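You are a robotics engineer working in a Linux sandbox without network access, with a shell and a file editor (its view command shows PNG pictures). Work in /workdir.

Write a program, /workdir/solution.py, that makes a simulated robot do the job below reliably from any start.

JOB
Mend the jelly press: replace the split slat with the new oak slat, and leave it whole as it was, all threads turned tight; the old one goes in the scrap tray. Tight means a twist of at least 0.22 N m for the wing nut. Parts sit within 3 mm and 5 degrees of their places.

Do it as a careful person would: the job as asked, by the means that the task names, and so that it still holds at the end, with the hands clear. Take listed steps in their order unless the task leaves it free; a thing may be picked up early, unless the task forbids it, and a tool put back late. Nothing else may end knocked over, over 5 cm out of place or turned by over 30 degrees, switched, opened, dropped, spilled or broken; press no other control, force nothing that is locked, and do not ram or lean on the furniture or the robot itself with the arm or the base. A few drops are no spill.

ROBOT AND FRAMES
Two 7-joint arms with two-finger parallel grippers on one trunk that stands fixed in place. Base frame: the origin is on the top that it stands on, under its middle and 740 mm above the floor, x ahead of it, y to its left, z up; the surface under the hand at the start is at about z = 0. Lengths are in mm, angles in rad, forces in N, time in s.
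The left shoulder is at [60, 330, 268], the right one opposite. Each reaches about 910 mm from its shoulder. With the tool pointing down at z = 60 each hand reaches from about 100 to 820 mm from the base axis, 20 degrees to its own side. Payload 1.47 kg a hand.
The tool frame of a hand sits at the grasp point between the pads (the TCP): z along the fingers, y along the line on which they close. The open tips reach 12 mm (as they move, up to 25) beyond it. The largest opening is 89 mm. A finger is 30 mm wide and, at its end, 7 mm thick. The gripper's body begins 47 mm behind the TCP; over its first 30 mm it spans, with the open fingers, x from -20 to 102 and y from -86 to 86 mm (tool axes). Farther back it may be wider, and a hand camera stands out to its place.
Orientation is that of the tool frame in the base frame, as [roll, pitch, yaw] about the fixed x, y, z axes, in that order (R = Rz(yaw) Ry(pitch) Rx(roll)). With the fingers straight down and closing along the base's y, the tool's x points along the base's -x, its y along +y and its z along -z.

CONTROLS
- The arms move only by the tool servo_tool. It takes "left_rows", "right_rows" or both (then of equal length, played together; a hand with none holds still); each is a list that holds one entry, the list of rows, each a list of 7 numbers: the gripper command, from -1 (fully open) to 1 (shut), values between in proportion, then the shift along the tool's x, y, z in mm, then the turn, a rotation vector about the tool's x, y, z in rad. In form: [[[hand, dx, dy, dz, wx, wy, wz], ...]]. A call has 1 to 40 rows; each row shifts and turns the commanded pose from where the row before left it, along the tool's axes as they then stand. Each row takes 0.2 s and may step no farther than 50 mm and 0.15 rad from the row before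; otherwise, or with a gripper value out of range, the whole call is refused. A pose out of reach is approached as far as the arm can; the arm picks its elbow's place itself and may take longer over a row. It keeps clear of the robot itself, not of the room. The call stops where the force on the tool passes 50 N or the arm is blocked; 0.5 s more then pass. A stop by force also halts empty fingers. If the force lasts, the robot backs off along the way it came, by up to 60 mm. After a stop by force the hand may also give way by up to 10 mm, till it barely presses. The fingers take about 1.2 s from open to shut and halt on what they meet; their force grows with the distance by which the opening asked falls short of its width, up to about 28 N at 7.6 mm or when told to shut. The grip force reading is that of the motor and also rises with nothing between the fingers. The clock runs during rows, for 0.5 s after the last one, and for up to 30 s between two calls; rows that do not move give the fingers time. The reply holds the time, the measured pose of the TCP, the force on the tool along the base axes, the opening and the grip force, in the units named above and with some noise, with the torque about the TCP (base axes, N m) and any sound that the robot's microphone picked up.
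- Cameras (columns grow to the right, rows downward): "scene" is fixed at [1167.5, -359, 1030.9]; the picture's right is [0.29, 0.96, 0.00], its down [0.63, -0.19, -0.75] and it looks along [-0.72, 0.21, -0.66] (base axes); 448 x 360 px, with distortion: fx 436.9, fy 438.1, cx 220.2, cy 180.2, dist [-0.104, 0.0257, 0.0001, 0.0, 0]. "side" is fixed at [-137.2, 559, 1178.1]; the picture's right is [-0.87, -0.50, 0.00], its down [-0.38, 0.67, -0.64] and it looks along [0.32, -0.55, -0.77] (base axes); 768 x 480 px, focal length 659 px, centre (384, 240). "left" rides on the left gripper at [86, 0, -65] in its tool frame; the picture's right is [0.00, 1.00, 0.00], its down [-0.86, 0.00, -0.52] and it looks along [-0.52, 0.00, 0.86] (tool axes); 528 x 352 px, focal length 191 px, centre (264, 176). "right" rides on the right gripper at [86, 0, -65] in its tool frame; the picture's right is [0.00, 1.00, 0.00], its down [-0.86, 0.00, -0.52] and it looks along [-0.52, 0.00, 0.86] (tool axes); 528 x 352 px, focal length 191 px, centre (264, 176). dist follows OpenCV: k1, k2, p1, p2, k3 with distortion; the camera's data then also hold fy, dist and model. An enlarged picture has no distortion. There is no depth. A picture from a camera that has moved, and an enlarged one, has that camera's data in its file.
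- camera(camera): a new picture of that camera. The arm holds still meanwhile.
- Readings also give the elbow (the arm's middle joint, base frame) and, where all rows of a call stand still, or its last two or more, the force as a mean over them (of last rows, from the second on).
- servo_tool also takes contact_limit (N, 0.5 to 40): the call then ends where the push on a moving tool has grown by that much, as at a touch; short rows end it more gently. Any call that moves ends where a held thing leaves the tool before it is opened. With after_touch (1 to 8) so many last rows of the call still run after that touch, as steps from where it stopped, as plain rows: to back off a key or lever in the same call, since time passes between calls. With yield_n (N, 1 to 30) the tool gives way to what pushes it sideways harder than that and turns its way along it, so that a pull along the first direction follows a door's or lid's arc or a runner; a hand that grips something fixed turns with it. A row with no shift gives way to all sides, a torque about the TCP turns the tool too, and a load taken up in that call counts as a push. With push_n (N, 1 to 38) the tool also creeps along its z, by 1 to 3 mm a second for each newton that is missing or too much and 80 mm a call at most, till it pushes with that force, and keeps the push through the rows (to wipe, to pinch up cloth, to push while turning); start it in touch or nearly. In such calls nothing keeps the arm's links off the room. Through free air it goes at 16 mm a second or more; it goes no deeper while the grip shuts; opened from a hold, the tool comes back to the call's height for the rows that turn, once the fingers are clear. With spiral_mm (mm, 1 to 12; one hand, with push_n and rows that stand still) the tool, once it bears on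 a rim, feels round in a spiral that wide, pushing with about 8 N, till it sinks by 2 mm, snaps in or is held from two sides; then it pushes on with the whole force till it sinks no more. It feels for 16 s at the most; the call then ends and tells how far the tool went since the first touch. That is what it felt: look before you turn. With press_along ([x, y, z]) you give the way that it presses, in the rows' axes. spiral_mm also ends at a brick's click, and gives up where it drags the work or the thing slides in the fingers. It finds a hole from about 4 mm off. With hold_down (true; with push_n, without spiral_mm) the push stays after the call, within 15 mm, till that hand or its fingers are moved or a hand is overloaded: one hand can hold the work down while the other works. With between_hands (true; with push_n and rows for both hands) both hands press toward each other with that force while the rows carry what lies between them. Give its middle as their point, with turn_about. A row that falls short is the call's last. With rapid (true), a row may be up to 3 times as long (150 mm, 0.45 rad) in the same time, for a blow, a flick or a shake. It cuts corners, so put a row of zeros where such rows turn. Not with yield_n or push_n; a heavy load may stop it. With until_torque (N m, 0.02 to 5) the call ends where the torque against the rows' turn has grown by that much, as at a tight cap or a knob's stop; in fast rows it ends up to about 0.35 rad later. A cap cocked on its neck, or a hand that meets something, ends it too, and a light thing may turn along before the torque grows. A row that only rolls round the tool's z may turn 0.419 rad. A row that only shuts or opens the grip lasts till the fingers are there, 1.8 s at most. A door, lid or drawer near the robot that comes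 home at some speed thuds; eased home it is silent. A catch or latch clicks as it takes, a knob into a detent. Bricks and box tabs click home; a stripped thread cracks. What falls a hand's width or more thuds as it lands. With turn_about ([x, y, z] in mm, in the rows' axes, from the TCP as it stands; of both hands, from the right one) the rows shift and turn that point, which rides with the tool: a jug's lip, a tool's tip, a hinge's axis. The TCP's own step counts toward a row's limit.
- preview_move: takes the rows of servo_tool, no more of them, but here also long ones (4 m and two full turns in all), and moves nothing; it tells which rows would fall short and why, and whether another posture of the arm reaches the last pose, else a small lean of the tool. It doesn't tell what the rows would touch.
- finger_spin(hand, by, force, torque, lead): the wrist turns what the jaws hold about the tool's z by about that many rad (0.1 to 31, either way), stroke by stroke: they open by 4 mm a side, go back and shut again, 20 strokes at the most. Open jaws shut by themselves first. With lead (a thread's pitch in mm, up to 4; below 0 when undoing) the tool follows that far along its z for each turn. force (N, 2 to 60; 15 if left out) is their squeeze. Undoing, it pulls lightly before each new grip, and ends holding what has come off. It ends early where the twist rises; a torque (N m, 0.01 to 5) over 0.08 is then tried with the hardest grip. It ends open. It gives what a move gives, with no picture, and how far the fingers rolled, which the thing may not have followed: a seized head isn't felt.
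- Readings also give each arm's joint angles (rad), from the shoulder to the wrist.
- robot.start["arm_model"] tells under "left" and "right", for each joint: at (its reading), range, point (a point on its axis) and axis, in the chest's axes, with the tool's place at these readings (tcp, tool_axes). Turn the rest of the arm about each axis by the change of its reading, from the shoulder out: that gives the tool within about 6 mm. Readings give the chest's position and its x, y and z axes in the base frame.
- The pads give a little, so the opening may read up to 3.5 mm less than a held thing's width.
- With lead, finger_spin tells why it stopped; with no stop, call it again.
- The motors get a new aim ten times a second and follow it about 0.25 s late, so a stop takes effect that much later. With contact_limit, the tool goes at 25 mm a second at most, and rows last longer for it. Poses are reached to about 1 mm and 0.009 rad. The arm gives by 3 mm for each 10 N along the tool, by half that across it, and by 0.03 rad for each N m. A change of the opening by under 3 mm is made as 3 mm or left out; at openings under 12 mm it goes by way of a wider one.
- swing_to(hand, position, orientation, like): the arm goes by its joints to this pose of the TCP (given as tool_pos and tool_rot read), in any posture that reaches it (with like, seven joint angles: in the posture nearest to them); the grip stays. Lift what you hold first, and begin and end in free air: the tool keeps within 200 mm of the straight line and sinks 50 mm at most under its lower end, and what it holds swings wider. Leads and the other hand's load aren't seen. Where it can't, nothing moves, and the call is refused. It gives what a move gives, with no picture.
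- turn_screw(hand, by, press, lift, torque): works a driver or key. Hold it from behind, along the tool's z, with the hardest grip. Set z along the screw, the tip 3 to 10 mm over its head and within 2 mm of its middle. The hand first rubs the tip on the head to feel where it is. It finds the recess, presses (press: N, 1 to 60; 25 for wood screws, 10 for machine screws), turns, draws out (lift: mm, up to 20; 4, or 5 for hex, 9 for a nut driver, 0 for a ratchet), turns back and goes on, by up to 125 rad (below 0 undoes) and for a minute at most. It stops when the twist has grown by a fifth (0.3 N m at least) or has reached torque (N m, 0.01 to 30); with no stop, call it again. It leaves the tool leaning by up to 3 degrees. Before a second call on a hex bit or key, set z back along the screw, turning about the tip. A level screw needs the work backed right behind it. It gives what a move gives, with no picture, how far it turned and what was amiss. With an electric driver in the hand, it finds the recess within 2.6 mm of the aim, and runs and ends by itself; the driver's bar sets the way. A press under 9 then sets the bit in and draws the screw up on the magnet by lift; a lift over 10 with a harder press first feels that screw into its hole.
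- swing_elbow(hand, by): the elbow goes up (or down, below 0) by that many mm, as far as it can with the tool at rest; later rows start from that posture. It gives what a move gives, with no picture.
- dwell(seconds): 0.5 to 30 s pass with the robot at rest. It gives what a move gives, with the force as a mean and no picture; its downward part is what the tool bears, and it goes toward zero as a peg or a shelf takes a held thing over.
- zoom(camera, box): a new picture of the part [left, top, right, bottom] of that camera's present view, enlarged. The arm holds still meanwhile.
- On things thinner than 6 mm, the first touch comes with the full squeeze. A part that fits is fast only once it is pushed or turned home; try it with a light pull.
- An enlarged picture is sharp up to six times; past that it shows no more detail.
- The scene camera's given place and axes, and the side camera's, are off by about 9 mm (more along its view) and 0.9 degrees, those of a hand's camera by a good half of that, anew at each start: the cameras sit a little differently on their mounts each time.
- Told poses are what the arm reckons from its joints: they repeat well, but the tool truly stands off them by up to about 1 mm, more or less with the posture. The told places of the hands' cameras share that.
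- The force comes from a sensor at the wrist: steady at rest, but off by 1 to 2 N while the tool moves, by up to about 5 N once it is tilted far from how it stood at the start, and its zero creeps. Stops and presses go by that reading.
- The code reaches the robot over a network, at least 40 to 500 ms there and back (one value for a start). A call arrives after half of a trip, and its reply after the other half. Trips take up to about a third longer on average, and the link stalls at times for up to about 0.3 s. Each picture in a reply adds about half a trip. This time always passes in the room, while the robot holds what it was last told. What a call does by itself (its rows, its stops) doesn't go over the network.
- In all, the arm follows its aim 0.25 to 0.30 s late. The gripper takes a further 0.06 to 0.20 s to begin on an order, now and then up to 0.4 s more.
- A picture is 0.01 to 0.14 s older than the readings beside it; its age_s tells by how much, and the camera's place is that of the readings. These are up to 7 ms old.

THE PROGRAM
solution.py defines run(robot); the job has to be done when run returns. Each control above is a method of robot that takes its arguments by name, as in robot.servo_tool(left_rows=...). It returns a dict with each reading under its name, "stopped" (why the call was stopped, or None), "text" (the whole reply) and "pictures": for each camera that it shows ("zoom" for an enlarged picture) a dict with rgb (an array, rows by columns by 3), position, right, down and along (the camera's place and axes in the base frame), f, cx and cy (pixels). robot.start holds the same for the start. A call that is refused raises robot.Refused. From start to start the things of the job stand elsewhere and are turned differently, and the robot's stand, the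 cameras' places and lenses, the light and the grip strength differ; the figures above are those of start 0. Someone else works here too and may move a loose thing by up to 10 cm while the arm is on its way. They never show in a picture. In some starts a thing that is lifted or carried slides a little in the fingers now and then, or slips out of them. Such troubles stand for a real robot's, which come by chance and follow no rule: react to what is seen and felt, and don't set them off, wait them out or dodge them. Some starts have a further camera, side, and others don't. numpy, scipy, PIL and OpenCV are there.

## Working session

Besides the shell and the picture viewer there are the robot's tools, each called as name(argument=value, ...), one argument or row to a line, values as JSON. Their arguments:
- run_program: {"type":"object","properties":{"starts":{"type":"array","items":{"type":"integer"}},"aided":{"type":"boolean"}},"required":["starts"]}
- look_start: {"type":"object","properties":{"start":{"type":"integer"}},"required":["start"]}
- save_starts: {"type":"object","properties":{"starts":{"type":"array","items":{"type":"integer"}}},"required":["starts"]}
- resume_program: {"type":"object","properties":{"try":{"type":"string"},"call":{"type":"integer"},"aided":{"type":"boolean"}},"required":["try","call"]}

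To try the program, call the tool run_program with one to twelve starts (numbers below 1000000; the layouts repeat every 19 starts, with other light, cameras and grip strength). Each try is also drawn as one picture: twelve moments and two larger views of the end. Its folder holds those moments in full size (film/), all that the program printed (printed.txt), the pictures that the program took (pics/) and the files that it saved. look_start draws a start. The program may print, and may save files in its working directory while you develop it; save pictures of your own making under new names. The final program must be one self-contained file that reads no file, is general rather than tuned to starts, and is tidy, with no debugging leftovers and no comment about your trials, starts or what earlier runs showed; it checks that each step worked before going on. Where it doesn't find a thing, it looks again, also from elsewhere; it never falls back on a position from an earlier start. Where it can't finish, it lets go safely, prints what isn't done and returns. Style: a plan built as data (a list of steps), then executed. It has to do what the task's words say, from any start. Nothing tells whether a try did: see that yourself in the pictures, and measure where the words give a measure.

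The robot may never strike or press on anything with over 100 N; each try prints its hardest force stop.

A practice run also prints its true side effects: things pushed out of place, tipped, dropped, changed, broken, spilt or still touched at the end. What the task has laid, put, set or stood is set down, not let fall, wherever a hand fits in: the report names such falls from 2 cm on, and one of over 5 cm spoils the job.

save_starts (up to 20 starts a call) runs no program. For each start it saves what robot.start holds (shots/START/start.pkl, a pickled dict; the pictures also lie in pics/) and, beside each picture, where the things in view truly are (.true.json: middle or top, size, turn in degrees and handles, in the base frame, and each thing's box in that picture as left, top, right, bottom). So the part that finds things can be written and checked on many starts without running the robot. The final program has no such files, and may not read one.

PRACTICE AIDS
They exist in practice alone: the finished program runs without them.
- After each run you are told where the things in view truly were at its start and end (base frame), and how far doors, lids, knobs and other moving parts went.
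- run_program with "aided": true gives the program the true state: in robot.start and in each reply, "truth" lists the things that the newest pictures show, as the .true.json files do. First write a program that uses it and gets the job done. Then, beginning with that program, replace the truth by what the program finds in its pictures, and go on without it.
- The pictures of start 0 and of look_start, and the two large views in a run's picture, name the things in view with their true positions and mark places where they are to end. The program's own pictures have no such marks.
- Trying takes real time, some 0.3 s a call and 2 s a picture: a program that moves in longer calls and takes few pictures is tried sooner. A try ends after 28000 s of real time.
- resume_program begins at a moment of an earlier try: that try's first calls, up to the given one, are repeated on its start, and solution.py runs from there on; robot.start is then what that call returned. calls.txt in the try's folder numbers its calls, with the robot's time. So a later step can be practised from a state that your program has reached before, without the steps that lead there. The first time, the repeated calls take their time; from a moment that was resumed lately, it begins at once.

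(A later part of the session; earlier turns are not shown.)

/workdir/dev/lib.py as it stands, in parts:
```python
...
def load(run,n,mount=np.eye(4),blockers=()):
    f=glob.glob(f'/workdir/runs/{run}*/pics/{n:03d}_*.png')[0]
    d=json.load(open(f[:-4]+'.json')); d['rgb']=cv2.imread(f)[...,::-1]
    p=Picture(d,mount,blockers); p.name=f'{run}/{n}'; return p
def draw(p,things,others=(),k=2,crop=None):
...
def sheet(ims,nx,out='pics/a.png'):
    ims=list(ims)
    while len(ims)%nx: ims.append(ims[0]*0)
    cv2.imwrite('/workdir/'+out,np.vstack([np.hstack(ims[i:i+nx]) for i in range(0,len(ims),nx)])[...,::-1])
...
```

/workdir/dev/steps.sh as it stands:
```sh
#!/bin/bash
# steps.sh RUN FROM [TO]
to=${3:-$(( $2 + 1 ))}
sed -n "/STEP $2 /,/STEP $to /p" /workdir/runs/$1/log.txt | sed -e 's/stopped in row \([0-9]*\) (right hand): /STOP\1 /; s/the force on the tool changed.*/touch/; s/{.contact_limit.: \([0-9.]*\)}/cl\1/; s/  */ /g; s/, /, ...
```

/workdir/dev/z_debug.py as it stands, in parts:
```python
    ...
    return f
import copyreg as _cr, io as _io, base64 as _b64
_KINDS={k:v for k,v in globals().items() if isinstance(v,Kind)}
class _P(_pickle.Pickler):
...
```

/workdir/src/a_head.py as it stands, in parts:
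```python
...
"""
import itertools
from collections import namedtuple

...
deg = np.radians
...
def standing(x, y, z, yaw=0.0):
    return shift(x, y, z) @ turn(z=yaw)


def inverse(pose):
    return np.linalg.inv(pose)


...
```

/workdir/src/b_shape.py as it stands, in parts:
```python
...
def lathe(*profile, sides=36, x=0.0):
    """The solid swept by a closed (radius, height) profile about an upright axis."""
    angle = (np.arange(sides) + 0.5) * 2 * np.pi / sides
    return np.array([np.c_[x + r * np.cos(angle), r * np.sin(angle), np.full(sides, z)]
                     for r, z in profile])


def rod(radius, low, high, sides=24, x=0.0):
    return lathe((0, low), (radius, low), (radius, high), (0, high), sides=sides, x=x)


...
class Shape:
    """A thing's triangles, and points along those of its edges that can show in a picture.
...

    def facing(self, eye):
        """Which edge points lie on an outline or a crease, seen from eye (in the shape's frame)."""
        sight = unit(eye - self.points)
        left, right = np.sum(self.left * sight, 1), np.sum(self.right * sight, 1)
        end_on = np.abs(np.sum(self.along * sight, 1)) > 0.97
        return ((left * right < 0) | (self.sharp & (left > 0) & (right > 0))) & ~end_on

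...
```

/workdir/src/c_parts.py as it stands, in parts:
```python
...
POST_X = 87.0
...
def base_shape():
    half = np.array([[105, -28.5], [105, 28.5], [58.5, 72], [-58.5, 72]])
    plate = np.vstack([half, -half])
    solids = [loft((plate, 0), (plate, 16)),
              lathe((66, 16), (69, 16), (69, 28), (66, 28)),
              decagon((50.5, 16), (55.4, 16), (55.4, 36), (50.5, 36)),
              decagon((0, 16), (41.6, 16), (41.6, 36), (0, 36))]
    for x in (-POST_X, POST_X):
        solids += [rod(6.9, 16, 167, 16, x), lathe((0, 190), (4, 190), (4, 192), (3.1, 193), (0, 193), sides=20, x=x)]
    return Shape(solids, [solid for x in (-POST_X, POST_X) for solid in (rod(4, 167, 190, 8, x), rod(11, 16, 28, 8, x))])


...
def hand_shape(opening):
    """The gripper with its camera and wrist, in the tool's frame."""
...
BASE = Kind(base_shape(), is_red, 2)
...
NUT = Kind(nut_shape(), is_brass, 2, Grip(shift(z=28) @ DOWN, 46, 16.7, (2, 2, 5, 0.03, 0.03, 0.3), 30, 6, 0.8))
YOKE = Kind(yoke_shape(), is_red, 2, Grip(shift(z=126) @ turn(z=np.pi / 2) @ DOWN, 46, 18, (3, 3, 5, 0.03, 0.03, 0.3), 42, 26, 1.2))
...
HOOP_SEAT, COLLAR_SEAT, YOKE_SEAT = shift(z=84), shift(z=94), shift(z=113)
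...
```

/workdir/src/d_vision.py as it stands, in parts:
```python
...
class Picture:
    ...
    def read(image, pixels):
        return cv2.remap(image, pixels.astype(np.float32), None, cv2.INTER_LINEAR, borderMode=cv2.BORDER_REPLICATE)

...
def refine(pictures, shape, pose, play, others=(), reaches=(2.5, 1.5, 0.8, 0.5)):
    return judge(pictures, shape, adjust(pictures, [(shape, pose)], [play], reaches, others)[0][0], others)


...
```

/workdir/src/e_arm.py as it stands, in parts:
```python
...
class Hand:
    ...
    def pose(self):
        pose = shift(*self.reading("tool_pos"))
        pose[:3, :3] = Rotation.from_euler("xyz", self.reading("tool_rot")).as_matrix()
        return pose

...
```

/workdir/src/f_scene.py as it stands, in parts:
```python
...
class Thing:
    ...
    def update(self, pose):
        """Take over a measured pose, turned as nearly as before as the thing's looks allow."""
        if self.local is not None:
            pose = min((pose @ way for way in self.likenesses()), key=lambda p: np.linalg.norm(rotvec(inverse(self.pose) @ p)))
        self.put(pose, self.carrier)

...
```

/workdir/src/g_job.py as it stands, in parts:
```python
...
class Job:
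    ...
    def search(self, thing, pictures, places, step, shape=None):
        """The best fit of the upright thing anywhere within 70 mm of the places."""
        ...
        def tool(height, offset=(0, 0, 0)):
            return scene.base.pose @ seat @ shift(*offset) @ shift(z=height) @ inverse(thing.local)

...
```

```bash
cd /workdir && dev/steps.sh 020_start7 15 | head -24; dev/steps.sh 020_start7 15 | grep n16 | awk '{print $7,$8}' | tr '\n' ' '; echo; dev/steps.sh 020_start7 3 | grep "n8 g1" | awk '{print $7,$8}' | tr '\n' ' '; echo; dev/steps.sh 020_start7 14 | tail -22
```

```text
 449 === STEP 15 tighten the second wing nut
 450 t887 n2 g-0.03 [391.1 7.9 271.5] J7 1.57 F [-0.4,-0.4,-0.7] Tz 0.01 w 46.0 
 451 FIT fit_near second wing nut 0.85 165 [391.89 7.59 198.32] y139.62 t0.11 d [-0.37 -0.32 -0.52] 0.1s
 452 t894 n26 g-0.03 [390.9 8.1 271.4] J7 -1.65 F [-0.4,-0.3,-0.2] Tz -0.01 w 46.0 
 453 t895 n1 g-0.03 [390.9 8.1 271.4] J7 -1.65 F [-0.4,-0.2,0.0] Tz -0.01 w 46.0 
 454 t896 n1 g-0.03 [390.9 8.1 251.5] J7 -1.65 F [-0.2,-0.7,0.0] Tz -0.02 w 46.0 
 455 t897 n1 g-0.03 [391.8 8.1 250.3] J7 -1.64 F [-0.5,-0.3,-0.2] Tz -0.01 w 46.0 
 456 t900 n9 g-0.03 [391.7 7.9 225.8] J7 -1.64 F [-0.4,-0.2,0.0] Tz 0.0 w 46.0 cl5 
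 457 t901 n2 g-0.03 [391.7 8. 226.1] J7 -1.64 F [-0.1,-0.5,0.0] Tz 0.0 w 46.0 
 458 t903 n1 g1.00 [391.1 7.1 225.7] J7 -1.64 F [-2.1,-2.5,0.4] Tz 0.0 w 17.3 
 459 t907 n16 g1.00 [391.1 7.4 225.3] J7 1.51 F [-2.7,-3.3,0.0] Tz 0.03 w 17.3 {'until_torque': 0.15} 
 460 t909 n1 g-0.03 [391.9 7.9 226.3] J7 1.50 F [-0.3,-0.4,-0.1] Tz -0.01 w 46.0 
 461 t911 n8 g-0.03 [391.7 8.3 225.9] J7 -1.64 F [-0.4,-0.5,0.0] Tz 0.0 w 46.0 
 462 t913 n2 g-0.03 [391.5 8.4 225.8] J7 -1.64 F [-0.4,-0.4,-0.1] Tz 0.0 w 46.0 
 463 t914 n1 g1.00 [391. 7.6 225.6] J7 -1.64 F [-2.5,-2.8,0.5] Tz 0.0 w 17.3 
 464 t919 n16 g1.00 [391.4 7.2 225.1] J7 1.51 F [-1.7,-2.8,-0.2] Tz 0.03 w 17.3 {'until_torque': 0.15} 
 465 t920 n1 g-0.03 [391.7 8.1 226.1] J7 1.50 F [-0.4,-0.2,-0.2] Tz -0.01 w 46.0 
 466 t923 n8 g-0.03 [391.6 8. 225.8] J7 -1.64 F [-0.2,-0.7,0.2] Tz 0.0 w 46.0 
 467 t924 n2 g-0.03 [391.9 7.8 225.8] J7 -1.64 F [-0.1,-0.3,-0.1] Tz -0.01 w 46.0 
 468 t926 n1 g1.00 [391.1 7.3 225.6] J7 -1.64 F [-2.2,-2.1,0.1] Tz 0.0 w 16.7 
 469 t931 n16 g1.00 [391. 7.4 225.2] J7 1.50 F [0.3,-0.2,-2.0] Tz -0.04 w 16.7 {'until_torque': 0.15} 
 470 t933 n1 g-0.03 [391. 7.3 226. ] J7 1.50 F [-0.6,-0.1,0.0] Tz -0.01 w 46.0 
 471 t936 n8 g-0.03 [391.2 7.4 226.1] J7 -1.65 F [-0.4,-0.2,-0.2] Tz 0.0 w 46.0 
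 472 t937 n2 g-0.03 [391.5 7.8 226.2] J7 -1.64 F [-0.3,-0.4,-0.3] Tz 0.0 w 46.0 
225.3] J7 225.1] J7 225.2] J7 225.5] J7 225.1] J7 225.7] J7 225.4] J7 225.7] J7 225.5] J7 225.1] J7 225.5] J7 229.2] J7 
219.8] J7 220.6] J7 221.6] J7 221.8] J7 223. ] 224.1] J7 224.6] J7 224.3] J7 224.8] J7 225.5] J7 226.2] J7 226.7] J7 227.1] J7 227.2] J7 
 432 t858 n9 g1.00 [391.2 8.3 230.9] J7 -1.59 F [-0.2,-0.9,-0.7] Tz -0.01 w 17.3 cl3.0 STOP4 touch
 433 t860 n2 g1.00 [389.2 9.2 235.6] J7 -1.58 F [-0.1,-0.4,-0.4] Tz -0.01 w 17.3 cl4 
 434 t861 n1 g1.00 [389.4 9.1 235.5] J7 -1.58 F [-0.2,-0.3,-0.4] Tz -0.01 w 17.3 
 435 t862 n1 g1.00 [390.7 9.2 235.5] J7 -1.58 F [-0.5,-0.5,-0.2] Tz -0.01 w 17.3 
 436 t863 n1 g1.00 [390.4 9. 235.3] J7 -1.58 F [0.0,-0.6,-0.4] Tz -0.01 w 17.3 
 437 t864 n1 g1.00 [390.5 9. 235.4] J7 -1.59 F [-0.4,-0.4,-0.3] Tz -0.01 w 17.3 
 438 t865 n1 g1.00 [388.8 9.3 235.1] J7 -1.58 F [0.0,-0.5,-0.4] Tz -0.01 w 17.3 
 439 t866 n1 g1.00 [390.7 8.9 236.2] J7 -1.59 F [-0.1,-0.5,-0.3] Tz -0.01 w 17.3 
 440 t869 n13 g1.00 [390.5 9.5 231.9] J7 -1.58 F [-0.5,-0.6,0.6] Tz -0.01 w 17.3 cl3.0 STOP7 touch
 441 t870 n10 g1.00 [390.6 9.6 231.9] J7 -1.58 F [-0.2,-0.7,0.7] Tz -0.01 w 17.3 cl3.0 STOP4 touch
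 442 t872 n2 g1.00 [390.4 7.8 234.8] J7 -1.58 F [-0.3,-0.6,-0.8] Tz -0.01 w 17.3 cl4 
 443 t873 n1 g1.00 [390.3 8.1 234.8] J7 -1.58 F [0.1,-0.7,-0.5] Tz -0.01 w 17.3 
 444 t875 n13 g1.00 [390.8 8. 227.2] J7 -1.58 F [1.5,-0.3,-0.3] Tz 0.0 w 17.3 cl3.0 STOP10 touch
 445 t877 n5 g1.00 [390.9 7.8 225.7] J7 -1.58 F [2.8,0.8,-2.5] Tz 0.03 w 17.3 cl3.0 STOP4 touch
 446 t879 n3 g1.00 [390.8 7.7 225.7] J7 -1.58 F [3.3,-0.1,-0.5] Tz 0.0 w 17.3 cl3.0 STOP3 touch
 447 t880 n1 g1.00 [390.8 7.7 225.7] J7 -1.58 F [3.2,0.0,-0.6] Tz 0.0 w 17.3 
 448 t884 n13 g1.00 [392.2 6.3 225.1] J7 1.56 F [5.6,-3.6,0.1] Tz 0.03 w 17.3 
 449 t886 n1 g-0.03 [392.2 6.3 225.1] J7 1.56 F [-0.3,-0.3,0.1] Tz 0.0 w 46.0 
 449 TRUE cage hoop (373.0,92.0,104.0) -77.0 0
 449 TRUE press yoke (372.0,93.0,183.0) -77.0 0
 449 TRUE wing nut (391.0,7.0,209.0) 140.0 0
 449 === STEP 15 tighten the second wing nut
```

```bash
cd /workdir && for s in 1 7 10 16; do echo "== $s"; awk '/STEP/{if(name)print name, $1-n0, "calls", t-t0, "s", tc, "touch"; name=$4" "$5" "$7" "$8; n0=$1; t0=t; tc=0} / t[0-9]+ n/{t=substr($2,2)} /force on the tool changed/{tc++}' runs/020_start$s/log.txt | tail -9 | tr '\n' ';'; echo; done; dev/steps.sh 020_start7 14 | head -48 | cut -c1-110
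```

```text
== 1
8 find split slat 3 calls 7 s 0 touch;9 lay split slat 25 calls 43 s 2 touch;10 put the new 32 calls 46 s 4 touch;11 put hoop back 28 calls 38 s 2 touch;12 put collar back 28 calls 38 s 2 touch;13 put yoke back 35 calls 44 s 2 touch;14 start second wing 52 calls 69 s 6 touch;15 tighten second wing 83 calls 160 s 0 touch;16 start first wing 68 calls 80 s 11 touch;
== 7
6 take the collar 19 calls 37 s 2 touch;7 take the hoop 17 calls 35 s 2 touch;8 find split slat 3 calls 9 s 0 touch;9 lay split slat 25 calls 49 s 2 touch;10 put the new 35 calls 62 s 4 touch;11 put hoop back 30 calls 53 s 2 touch;12 put collar back 30 calls 47 s 2 touch;13 put yoke back 32 calls 54 s 2 touch;14 start second wing 44 calls 73 s 7 touch;
== 10
8 find split slat 3 calls 5 s 0 touch;9 lay split slat 25 calls 49 s 2 touch;10 put the new 30 calls 49 s 2 touch;11 put hoop back 33 calls 50 s 2 touch;12 put collar back 34 calls 52 s 2 touch;13 put yoke back 34 calls 51 s 2 touch;14 start second wing 28 calls 48 s 2 touch;15 tighten second wing 84 calls 168 s 0 touch;16 start first wing 32 calls 52 s 3 touch;
== 16
6 take the collar 16 calls 29 s 2 touch;7 take the hoop 17 calls 29 s 2 touch;8 find split slat 3 calls 7 s 0 touch;9 lay split slat 32 calls 58 s 3 touch;10 put the new 33 calls 53 s 2 touch;11 put hoop back 34 calls 45 s 2 touch;12 put collar back 34 calls 46 s 2 touch;13 put yoke back 34 calls 47 s 2 touch;14 start second wing 29 calls 42 s 2 touch;
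 405 === STEP 14 start the second wing nut
 406 t818 n17 g-0.03 [350. -91.1 143.5] J7 -1.18 F [-0.3,-0.7,0.1] Tz -0.01 w 45.6 
 407 t822 n12 g-0.03 [349.4 -90.3 83.3] J7 -1.15 F [-0.3,-0.3,0.3] Tz -0.01 w 45.6 cl8 
 408 t823 n1 g-0.03 [349.5 -90.3 83.5] J7 -1.15 F [-0.6,-0.4,0.4] Tz -0.01 w 45.6 
 409 FIT fit_near second wing nut 0.48 168 [349.6 -90.05 11.9 ] y-74.43 t0.01 d [ 0.69 0.84 -0.1 ] 0.1s
 409 FIT fit_near second wing nut 0.88 162 [349.61 -90.24 11.57] y-96.68 t0.08 d [ 0.7 0.65 -0.43] 0.3s
 410 t825 n3 g-0.03 [349.5 -89.9 62.6] J7 -0.78 F [0.0,-0.5,0.2] Tz 0.0 w 45.6 
 411 t828 n9 g-0.03 [350.1 -89.6 38.5] J7 -0.75 F [-0.2,-0.5,0.3] Tz -0.01 w 45.6 cl5 
 412 t830 n1 g1.00 [350.2 -89.4 38.8] J7 -0.74 F [-0.3,-0.6,0.1] Tz 0.0 w 17.3 
 413 t832 n7 g1.00 [349.6 -89.7 67. ] J7 -0.78 F [-0.5,-0.5,-0.5] Tz -0.01 w 17.3 cl15 
 414 t836 n13 g1.00 [392.2 9.2 256.1] J7 -1.58 F [-0.6,-0.6,-0.4] Tz 0.0 w 17.3 
 415 t837 n1 g1.00 [392.1 9.5 256. ] J7 -1.58 F [-0.6,-0.4,-0.3] Tz -0.01 w 17.3 
 416 FIT fit_near press 0.72 472 [373.03 92.78 12.47] y-77.07 t0.07 d [ 0.07 -0.25 0.13] 0.2s
 417 FIT measure_held second wing nut 0.81 124 [393.94 8.66 228.64] y-44.71 t0.87 d [ 1.58 0.02 -0.13] 0.2s
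 418 t840 n1 g1.00 [391.5 8.5 256.8] J7 -1.59 F [-0.4,-0.6,-0.2] Tz -0.02 w 17.3 
 419 t841 n1 g1.00 [390.2 9.2 256.8] J7 -1.59 F [-0.2,-0.5,-0.3] Tz -0.01 w 17.3 
 420 t842 n1 g1.00 [390.4 8. 256.2] J7 -1.59 F [-0.3,-0.6,-0.4] Tz -0.01 w 17.3 
 421 t843 n1 g1.00 [391.5 8.9 256.5] J7 -1.59 F [-0.4,-0.9,-0.2] Tz -0.01 w 17.3 
 422 t844 n1 g1.00 [390.1 8.1 257.4] J7 -1.60 F [-0.2,-0.5,-0.3] Tz -0.01 w 17.3 
 423 t845 n1 g1.00 [391.1 8. 256.1] J7 -1.59 F [-0.1,-0.5,0.0] Tz -0.01 w 17.3 
 424 t848 n8 g1.00 [391.1 8.2 234.4] J7 -1.59 F [-0.4,-0.3,0.0] Tz 0.0 w 17.3 cl4 
 425 t849 n1 g1.00 [391.2 8.3 234.8] J7 -1.59 F [-0.2,-0.3,-0.2] Tz 0.0 w 17.3 
 426 t850 n1 g1.00 [390.2 8.4 235.9] J7 -1.58 F [-0.4,-0.2,-0.3] Tz -0.01 w 17.3 
 427 t851 n1 g1.00 [391.5 8.3 235. ] J7 -1.59 F [-0.6,-0.4,-0.4] Tz -0.01 w 17.3 
 428 t852 n1 g1.00 [390. 9.2 234.9] J7 -1.58 F [-0.5,-0.6,-0.4] Tz -0.01 w 17.3 
 429 t853 n1 g1.00 [390.7 7.8 236. ] J7 -1.58 F [-0.7,-0.6,-0.3] Tz -0.01 w 17.3 
 430 t854 n1 g1.00 [390.9 8.7 234.8] J7 -1.59 F [-0.4,-0.4,-0.1] Tz -0.01 w 17.3 
 431 t856 n13 g1.00 [391.2 8.5 231.4] J7 -1.59 F [-0.4,-1.1,0.3] Tz -0.02 w 17.3 cl3.0 STOP6 touch
 432 t858 n9 g1.00 [391.2 8.3 230.9] J7 -1.59 F [-0.2,-0.9,-0.7] Tz -0.01 w 17.3 cl3.0 STOP4 touch
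 433 t860 n2 g1.00 [389.2 9.2 235.6] J7 -1.58 F [-0.1,-0.4,-0.4] Tz -0.01 w 17.3 cl4 
 434 t861 n1 g1.00 [389.4 9.1 235.5] J7 -1.58 F [-0.2,-0.3,-0.4] Tz -0.01 w 17.3 
 435 t862 n1 g1.00 [390.7 9.2 235.5] J7 -1.58 F [-0.5,-0.5,-0.2] Tz -0.01 w 17.3 
 436 t863 n1 g1.00 [390.4 9. 235.3] J7 -1.58 F [0.0,-0.6,-0.4] Tz -0.01 w 17.3 
 437 t864 n1 g1.00 [390.5 9. 235.4] J7 -1.59 F [-0.4,-0.4,-0.3] Tz -0.01 w 17.3 
 438 t865 n1 g1.00 [388.8 9.3 235.1] J7 -1.58 F [0.0,-0.5,-0.4] Tz -0.01 w 17.3 
 439 t866 n1 g1.00 [390.7 8.9 236.2] J7 -1.59 F [-0.1,-0.5,-0.3] Tz -0.01 w 17.3 
 440 t869 n13 g1.00 [390.5 9.5 231.9] J7 -1.58 F [-0.5,-0.6,0.6] Tz -0.01 w 17.3 cl3.0 STOP7 touch
 441 t870 n10 g1.00 [390.6 9.6 231.9] J7 -1.58 F [-0.2,-0.7,0.7] Tz -0.01 w 17.3 cl3.0 STOP4 touch
 442 t872 n2 g1.00 [390.4 7.8 234.8] J7 -1.58 F [-0.3,-0.6,-0.8] Tz -0.01 w 17.3 cl4 
 443 t873 n1 g1.00 [390.3 8.1 234.8] J7 -1.58 F [0.1,-0.7,-0.5] Tz -0.01 w 17.3 
 444 t875 n13 g1.00 [390.8 8. 227.2] J7 -1.58 F [1.5,-0.3,-0.3] Tz 0.0 w 17.3 cl3.0 STOP10 touch
 445 t877 n5 g1.00 [390.9 7.8 225.7] J7 -1.58 F [2.8,0.8,-2.5] Tz 0.03 w 17.3 cl3.0 STOP4 touch
 446 t879 n3 g1.00 [390.8 7.7 225.7] J7 -1.58 F [3.3,-0.1,-0.5] Tz 0.0 w 17.3 cl3.0 STOP3 touch
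 447 t880 n1 g1.00 [390.8 7.7 225.7] J7 -1.58 F [3.2,0.0,-0.6] Tz 0.0 w 17.3 
 448 t884 n13 g1.00 [392.2 6.3 225.1] J7 1.56 F [5.6,-3.6,0.1] Tz 0.03 w 17.3 
 449 t886 n1 g-0.03 [392.2 6.3 225.1] J7 1.56 F [-0.3,-0.3,0.1] Tz 0.0 w 46.0 
 449 TRUE cage hoop (373.0,92.0,104.0) -77.0 0
 449 TRUE press yoke (372.0,93.0,183.0) -77.0 0
```

```bash
cd /workdir && W=200 dev/steps.sh 020_start16 9 | grep -v "TRUE" | tail -26 | cut -c1-175; grep -h "FIT measure_held" runs/020_start{1,7,10,16}/log.txt | cut -c1-140
```

```text
 234 t453 n8 g0.55 [ 345.9 -118.5 115.5] J7 -0.80 F [0.3,-0.3,-0.1] Tz 0.02 w 19.5 cl5 
 235 t454 n1 g1.00 [ 346.1 -118.7 115.5] J7 -0.80 F [0.2,-0.2,0.0] Tz 0.02 w 8.1 
 236 t457 n7 g1.00 [ 346.5 -119.2 143.9] J7 -0.81 F [0.5,-0.2,0.0] Tz 0.01 w 8.1 cl15 
 237 t460 n13 g1.00 [ 433.7 -334.2 261.1] J7 -1.14 F [0.4,-0.6,-0.1] Tz 0.03 w 8.1 
 238 t461 n4 g1.00 [ 433.5 -333.7 241.1] J7 -1.14 F [0.4,-0.3,0.3] Tz 0.03 w 8.1 cl8 
 239 t462 n1 g1.00 [ 433.5 -333.6 241.4] J7 -1.14 F [0.6,-0.4,0.1] Tz 0.02 w 8.1 
 240 FIT fit_near scrap tray 0.47 296 [ 431.94 -333.24 12.86] y25.24 t0.12 d [-0.42 -0.07 0.86] 0.1s
 240 FIT fit_near scrap tray 0.58 298 [ 429.98 -332.17 13.49] y25.15 t0.06 d [-2.37 1. 1.49] 0.2s
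 241 preview every row is in reach
 242 t469 n19 g1.00 [ 390.2 -351.4 93.8] J7 -0.24 F [0.1,-0.3,-0.3] Tz 0.06 w 8.1 
 243 t470 n4 g1.00 [ 390.3 -351.1 90.5] J7 -0.24 F [0.2,-0.3,1.0] Tz 0.07 w 8.1 cl8 STOP3 touch
 244 t475 n19 g1.00 [ 430.1 -333.2 243.3] J7 -0.59 F [0.3,-0.2,-0.1] Tz 0.02 w 8.1 
 245 t476 n1 g1.00 [ 430. -333.2 243.3] J7 -0.59 F [0.5,-0.3,-0.4] Tz 0.02 w 8.1 
 246 FIT fit_near scrap tray 0.62 297 [ 430.34 -332.92 13.94] y25.17 t0.12 d [ 0.36 -0.75 0.46] 0.1s
 247 preview every row is in reach
 248 t480 n14 g1.00 [ 414.6 -376.5 94.9] J7 -1.36 F [0.2,0.0,-0.5] Tz 0.05 w 8.1 
 249 t481 n5 g1.00 [ 414.9 -376.6 75.4] J7 -1.43 F [0.8,-0.4,-0.1] Tz 0.14 w 8.1 cl8 
 250 t482 n1 g1.00 [ 414.8 -376.5 75.4] J7 -1.43 F [0.5,-0.2,0.0] Tz 0.1 w 8.1 
 251 t487 n25 g1.00 [ 414.7 -376.2 58.2] J7 -1.46 F [0.5,-0.3,0.7] Tz 0.11 w 8.1 cl3.0 STOP20 touch
 252 t488 n8 g1.00 [ 414.6 -376.2 58.2] J7 -1.46 F [0.9,-0.3,1.0] Tz 0.12 w 8.1 cl3.0 STOP4 touch
 253 t490 n1 g0.71 [ 414.7 -376.4 58.1] J7 -1.46 F [0.6,-0.4,-0.2] Tz 0.11 w 12.9 
 254 t491 n1 g0.46 [ 414.7 -376.4 58. ] J7 -1.46 F [0.5,-0.5,-0.1] Tz 0.11 w 24.0 
 255 t493 n7 g0.46 [ 415.6 -375.8 198.3] J7 -1.24 F [0.4,-0.5,-0.1] Tz 0.08 w 24.0 
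 256 t496 n12 g0.46 [ 431.6 -331.8 243.3] J7 -0.69 F [0.5,-0.2,0.3] Tz 0.02 w 24.0 
 257 t497 n1 g0.46 [ 431.7 -332. 243.4] J7 -0.69 F [0.5,-0.1,0.2] Tz 0.02 w 24.0 
 257 === STEP 10 put in the new slat
 281 FIT measure_held new slat 0.71 108 [334.6  -64.03 117.39] y-111.79 t0.75 d [ 0.32 -0.49 -0.35] 0.1s
 292 FIT measure_held new slat 0.77 80 [334.84 -63.67  45.91] y-112.25 t0.13 d [-0.31  0.05 -0.38] 0.2s
 313 FIT measure_held hoop 0.88 169 [377.12 -81.66 128.1 ] y-112.53 t0.37 d [0.29 0.43 0.22] 0.1s
 340 FIT measure_held collar 0.82 243 [377.47 -81.23 133.47] y-112.53 t2.67 d [-0.01 -0.04 -1.14] 0.1s
 370 FIT measure_held yoke 0.74 439 [377.83 -81.92 166.97] y-112.71 t0.19 d [-0.13  0.64  0.03] 0.3s
 409 FIT measure_held second wing nut 0.78 151 [ 343.75 -162.08  229.24] y-59.48 t1.26 d [ 0.99 -1.18  0.05] 0.2s
 538 FIT measure_held first wing nut 0.86 150 [411.08  -1.29 229.22] y-46.12 t0.77 d [ 1.31 -0.59  0.22] 0.2s
 296 FIT measure_held new slat 0.82 109 [328.06  82.3  116.94] y-77.53 t0.03 d [ 0.59  0.31 -1.28] 0.1s
 328 FIT measure_held hoop 0.89 166 [373.12  92.11 124.45] y-77.07 t1.02 d [ 0.81  0.51 -4.02] 0.1s
 358 FIT measure_held collar 0.89 235 [372.76  93.6  127.79] y-77.06 t2.35 d [-0.16  1.02 -5.76] 0.2s
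 387 FIT measure_held yoke 0.61 442 [373.93  93.04 167.47] y-76.67 t0.74 d [1.16 0.23 0.29] 0.4s
 417 FIT measure_held second wing nut 0.81 124 [393.94   8.66 228.64] y-44.71 t0.87 d [ 1.58  0.02 -0.13] 0.2s
 282 FIT measure_held new slat 0.76 109 [ 188.43 -100.06  118.2 ] y-65.15 t0.09 d [0.22 0.36 0.32] 0.2s
 312 FIT measure_held hoop 0.88 166 [230.44 -81.73 128.76] y-65.39 t0.19 d [ 0.29  0.21 -0.36] 0.1s
 344 FIT measure_held collar 0.85 226 [228.34 -81.85 133.95] y-65.57 t2.52 d [-1.15 -0.47 -0.34] 0.2s
 378 FIT measure_held yoke 0.68 445 [229.9  -82.07 167.19] y-65.19 t0.60 d [ 0.34  0.42 -0.07] 0.3s
 412 FIT measure_held second wing nut 0.77 123 [ 265.4  -161.85  228.35] y-50.55 t0.62 d [ 0.52 -0.35 -0.29] 0.2s
 523 FIT measure_held first wing nut 0.84 155 [193.58  -3.72 229.66] y-22.20 t0.94 d [-0.25 -0.64  0.54] 0.2s
 273 FIT measure_held new slat 0.80 97 [ 344.94 -119.63  117.74] y-100.94 t0.35 d [ 0.55 -0.38 -0.75] 0.2s
 304 FIT measure_held hoop 0.90 168 [ 391.08 -129.55  127.69] y-101.19 t0.08 d [ 0.47 -0.56 -0.1 ] 0.1s
 338 FIT measure_held collar 0.58 228 [ 389.07 -126.74  132.23] y-101.10 t1.24 d [-1.81  1.14 -1.99] 0.1s
 372 FIT measure_held yoke 0.76 441 [ 391.72 -128.06  166.65] y-100.94 t1.18 d [ 0.19  0.04 -0.15] 0.2s
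 406 FIT measure_held second wing nut 0.84 122 [ 374.37 -212.54  229.61] y-69.55 t0.99 d [0.31 0.5  0.27] 0.2s
 417 FIT measure_held second wing nut 0.83 125 [ 374.2  -213.61  203.4 ] y-69.79 t0.54 d [ 0.22 -0.21 -0.11] 0.2s
```

View /workdir/runs/020_start1/film.png

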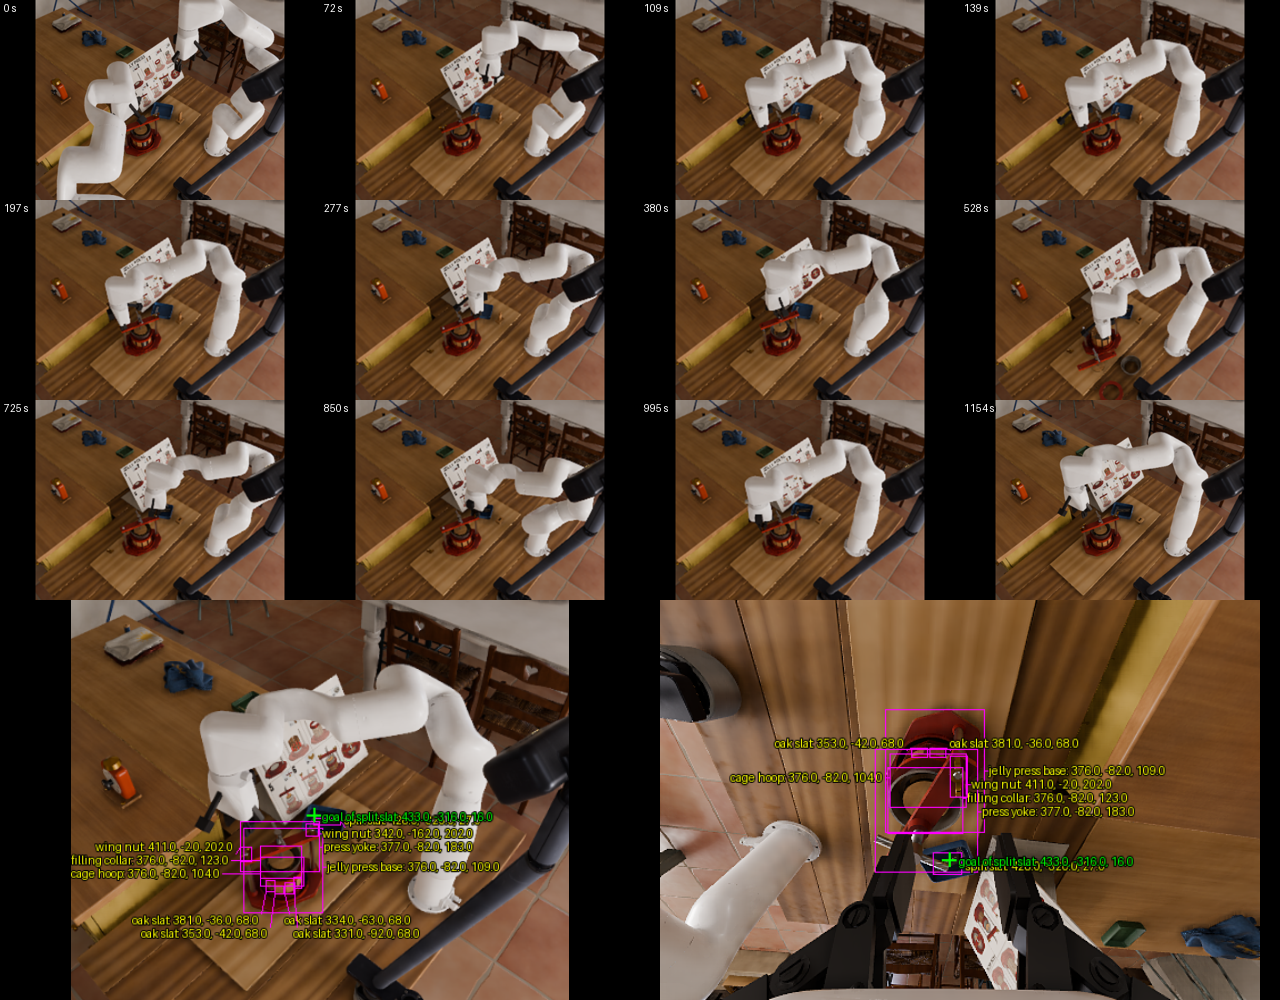

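```bash
cd /workdir && cat dev/mont.py; python dev/mont.py pics/a.png 2 1.3 0 runs/020_start7/fit_0416_0.jpg runs/020_start7/fit_0417_0.jpg runs/020_start1/fit_0409_0.jpg runs/020_start16/fit_0240_0.jpg
```

```text
import sys,glob
from PIL import Image, ImageDraw
def mont(files,out,nx=3,scale=1.0,rot=False):
    ims=[Image.open(f).convert('RGB') for f in files]
    w=int(max(i.width for i in ims)*scale);h=int(max(i.height for i in ims)*scale)
    nx=min(nx,len(ims)); ny=(len(ims)+nx-1)//nx
    M=Image.new('RGB',(w*nx,h*ny))
    for i,(im,f) in enumerate(zip(ims,files)):
        im=im.resize((int(im.width*scale),int(im.height*scale)),Image.LANCZOS)
        if rot: im=im.rotate(180)
        ImageDraw.Draw(im).text((3,3),f.split('/')[-1],fill=(255,255,0))
        M.paste(im,((i%nx)*w,(i//nx)*h))
    M.save(out)
if __name__=='__main__':
    out,nx,scale,rot=sys.argv[1:5]
    mont(sys.argv[5:],out,int(nx),float(scale),rot=='1')
```

View /workdir/pics/a.png

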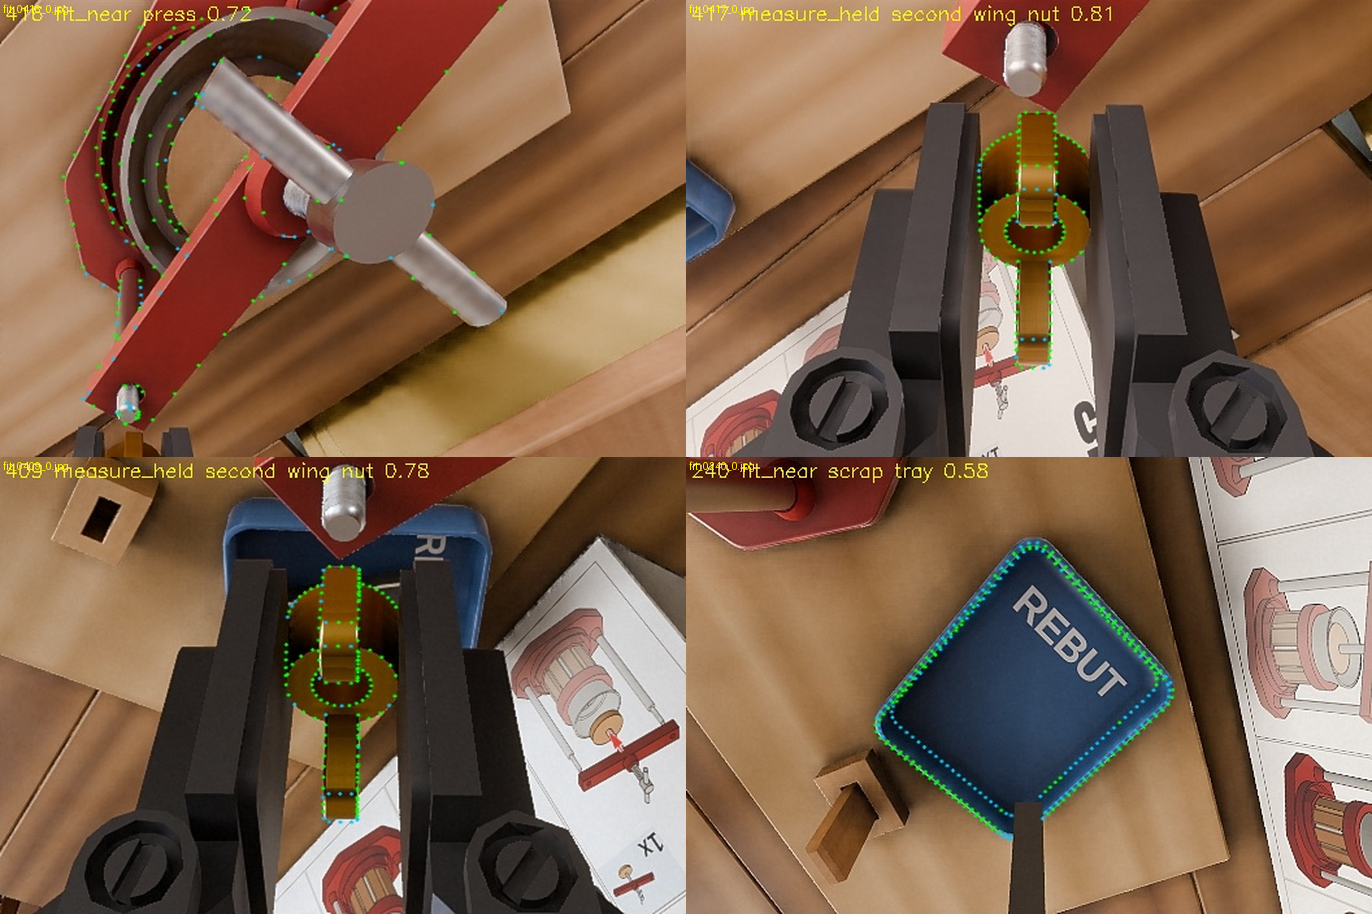

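```bash
cd /workdir && python - <<'E'
s=open('src/c_parts.py').read()
s=s.replace('''        solids += [rod(6.9, 16, 167, 16, x), lathe((0, 190), (4, 190), (4, 192), (3.1, 193), (0, 193), sides=20, x=x)]
    return Shape(solids, [solid for x in (-POST_X, POST_X) for solid in (rod(4, 167, 190, 8, x), rod(11, 16, 28, 8, x))])''','''        solids += [rod(6.9, 16, 167, 16, x), lathe((0, 167), (4, 167), (4, 192), (3.1, 193), (0, 193), x=x)]
    return Shape(solids, [rod(11, 16, 28, 8, x) for x in (-POST_X, POST_X)])''')
open('src/c_parts.py','w').write(s)
s=open('src/b_shape.py').read()
s=s.replace('''    def facing(self, eye):''','''    def around(self, point, radius):
        """The same shape, with only those edge points that lie near the point."""
        part, near = copy.copy(self), np.linalg.norm(self.points - point, axis=1) < radius
        for name in ("points", "along", "left", "right", "sharp"):
            setattr(part, name, getattr(self, name)[near])
        return part

    def facing(self, eye):''')
open('src/b_shape.py','w').write(s)
s=open('src/a_head.py').read()
s=s.replace("import itertools\n","import copy\n")
open('src/a_head.py','w').write(s)
E
cat >> dev/lib.py <<'E'

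class _U(pickle.Unpickler):
    def persistent_load(s,p): return None if p=='robot' else globals()[p[2:] if p[:2]=='C:' else p]
def state(run,step):
    f=glob.glob(f'/workdir/runs/{run}/state_{step:02d}_*.pkl')[0]
    i,n,d,_=_U(open(f,'rb')).load(); job=Job.__new__(Job); job.__dict__.update(d); return job
E
cat > dev/t4.py <<'E'
exec(open('/workdir/dev/lib.py').read())
import re
ims=[]
for run,step in (('020_start7',14),('020_start1',14),('020_start1',16),('020_start10',14),('020_start10',16),('020_start16',14)):
    job=state(run,step); sc=job.scene; nut=sc.nuts[1 if step==14 else 0]
    L=open(f'runs/{run}/log.txt').read().split(f'STEP {step} ')[1].split('STEP')[0].split('\n')
    l=[x for x in L if 'measure_held' in x][0]; n=int(l.split()[0]); f=lambda x:[float(v) for v in re.search(r'\[(.*?)\]',x).group(1).split()]
    npose=standing(*f(l),deg(float(re.search(r' y(\S+) t',l).group(1))))
    lb=[x for x in L if 'fit_near press' in x][0]; bpose=standing(*f(lb),deg(float(re.search(r' y(\S+) t',lb).group(1))))
    p=load(run,n,job.eyes.mount); tool=p.told@inverse(job.eyes.bracket); p.blockers=[(hand_shape(17),tool)]
    seat=sc.seats[nut]; part=BASE.shape.around(seat[:3,3]+[0,0,10],12); oth=[(YOKE.shape,bpose@YOKE_SEAT)]
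    fb=refine([p],part,bpose,(2,2,.3,1e-5,1e-5,1e-5),oth); fn=refine([p],NUT.shape,npose,(2,2,5,.01,.01,.3))
    stud=(fb.pose@seat)[:3,3]; old=(bpose@seat)[:3,3]
    ok=[x for x in L if 'contact_limit' in x][-1]
    print(run,'stud',stud,'%.2f'%fb.share,fb.count,'old',old,'nut-tcp',fn.pose[:3,3]-tool[:3,3],'aim',stud[:2]-(fn.pose-tool)[:2,3],'in at',f(ok),re.search(r'F \[.*?\]',ok).group(0))
    ims.append(draw(p,[(part,fb.pose),(NUT.shape,fn.pose)],oth,k=1))
sheet(ims,3)
E
python dev/t4.py
```

```text
Traceback (most recent call last):
  File "/workdir/dev/t4.py", line 10, in <module>
    p=load(run,n,job.eyes.mount); tool=p.told@inverse(job.eyes.bracket); p.blockers=[(hand_shape(17),tool)]
  File "<string>", line 5, in load
IndexError: list index out of range
```

```bash
cd /workdir && ls runs/020_start7/pics | tail -5; python - <<'E'
s=open('dev/lib.py').read()
s+='''
def pic_of_call(run,call):
    L=[l.split() for l in open(f'/workdir/runs/{run}/calls.txt')]
    k=sum(1 for l in L if l[-1] in('zoom','camera') and int(l[0])<=call)
    first=int(os.environ.get('SKIP',0)); return k-first
'''
open('dev/lib.py','w').write(s)
E
grep -c "zoom\|camera" runs/020_start7/calls.txt; sed -i 's/p=load(run,n,job/p=load(run,pic_of_call(run,n),job/' dev/t4.py; python dev/t4.py
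```

```text
463_zoom.png
464_zoom.json
464_zoom.png
499_zoom.json
499_zoom.png
35Traceback (most recent call last):
  File "/workdir/dev/t4.py", line 10, in <module>
    p=load(run,pic_of_call(run,n),job.eyes.mount); tool=p.told@inverse(job.eyes.bracket); p.blockers=[(hand_shape(17),tool)]
  File "<string>", line 5, in load
IndexError: list index out of range
```

```bash
cd /workdir && ls runs/020_start7/pics | grep png | tr '\n' ' '; grep "zoom\|camera" runs/020_start7/calls.txt | awk '{print $1}' | tr '\n' ' '
```

```text
000_left.png 000_right.png 000_scene.png 000_side.png 005_right.png 009_right.png 014_zoom.png 018_zoom.png 022_zoom.png 025_zoom.png 029_zoom.png 036_zoom.png 141_zoom.png 237_zoom.png 256_zoom.png 275_zoom.png 292_zoom.png 298_zoom.png 306_zoom.png 324_zoom.png 337_zoom.png 338_zoom.png 356_zoom.png 361_zoom.png 371_zoom.png 372_zoom.png 387_zoom.png 392_zoom.png 402_zoom.png 403_zoom.png 418_zoom.png 424_zoom.png 432_zoom.png 433_zoom.png 452_zoom.png 456_zoom.png 463_zoom.png 464_zoom.png 499_zoom.png 4 7 11 14 17 20 23 28 115 202 219 237 253 258 266 283 295 296 313 318 327 328 343 348 357 358 373 378 386 387 405 409 416 417 451 
```

```bash
cd /workdir && python - <<'E'
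s=open('dev/lib.py').read()
s=s[:s.index('def pic_of_call')]+'''def pic_of_call(run,call):
    L=[l.split() for l in open(f'/workdir/runs/{run}/calls.txt')]
    later=sum(1 for l in L if l[-1] in('zoom','camera') and int(l[0])>call)
    ns=sorted({int(f.split('/')[-1].split('_')[0]) for f in glob.glob(f'/workdir/runs/{run}/pics/*.png')})
    return ns[-1-later]
'''
open('dev/lib.py','w').write(s)
E
python dev/t4.py
```

```text
020_start7 stud [391.86   8.   191.49] 0.64 80 old [392.5    7.99 191.47] nut-tcp [  2.09  -1.51 -27.23] aim [389.76   9.52] in at [390.8, 7.7, 225.7] F [3.3, -0.1, -0.5]
020_start1 stud [ 342.71 -161.4   191.4 ] 0.69 80 old [ 343.42 -161.72  191.34] nut-tcp [  0.76  -1.06 -27.75] aim [ 341.95 -160.34] in at [342.2, -161.1, 226.0] F [0.8, 0.3, 0.5]
020_start1 stud [410.71  -1.13 191.53] 0.68 80 old [411.13  -1.02 191.45] nut-tcp [  0.72  -0.56 -27.91] aim [409.99  -0.57] in at [410.0, -1.6, 226.1] F [0.8, 0.6, 0.2]
020_start10 stud [ 265.42 -160.64  191.68] 0.63 80 old [ 265.76 -160.72  191.67] nut-tcp [  0.12   0.02 -28.52] aim [ 265.3  -160.66] in at [266.3, -161.8, 226.2] F [0.3, -0.1, 0.2]
020_start10 stud [193.9   -2.6  191.61] 0.59 80 old [194.13  -2.25 191.6 ] nut-tcp [  0.15   0.07 -27.75] aim [193.75  -2.68] in at [194.8, -3.5, 225.6] F [0.7, -0.5, 0.7]
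020_start16 stud [ 374.14 -213.14  191.62] 0.60 80 old [ 373.72 -213.64  191.61] nut-tcp [ -0.18  -0.22 -26.84] aim [ 374.32 -212.92] in at [374.6, -214.2, 225.5] F [0.7, -3.5, 4.7]
```

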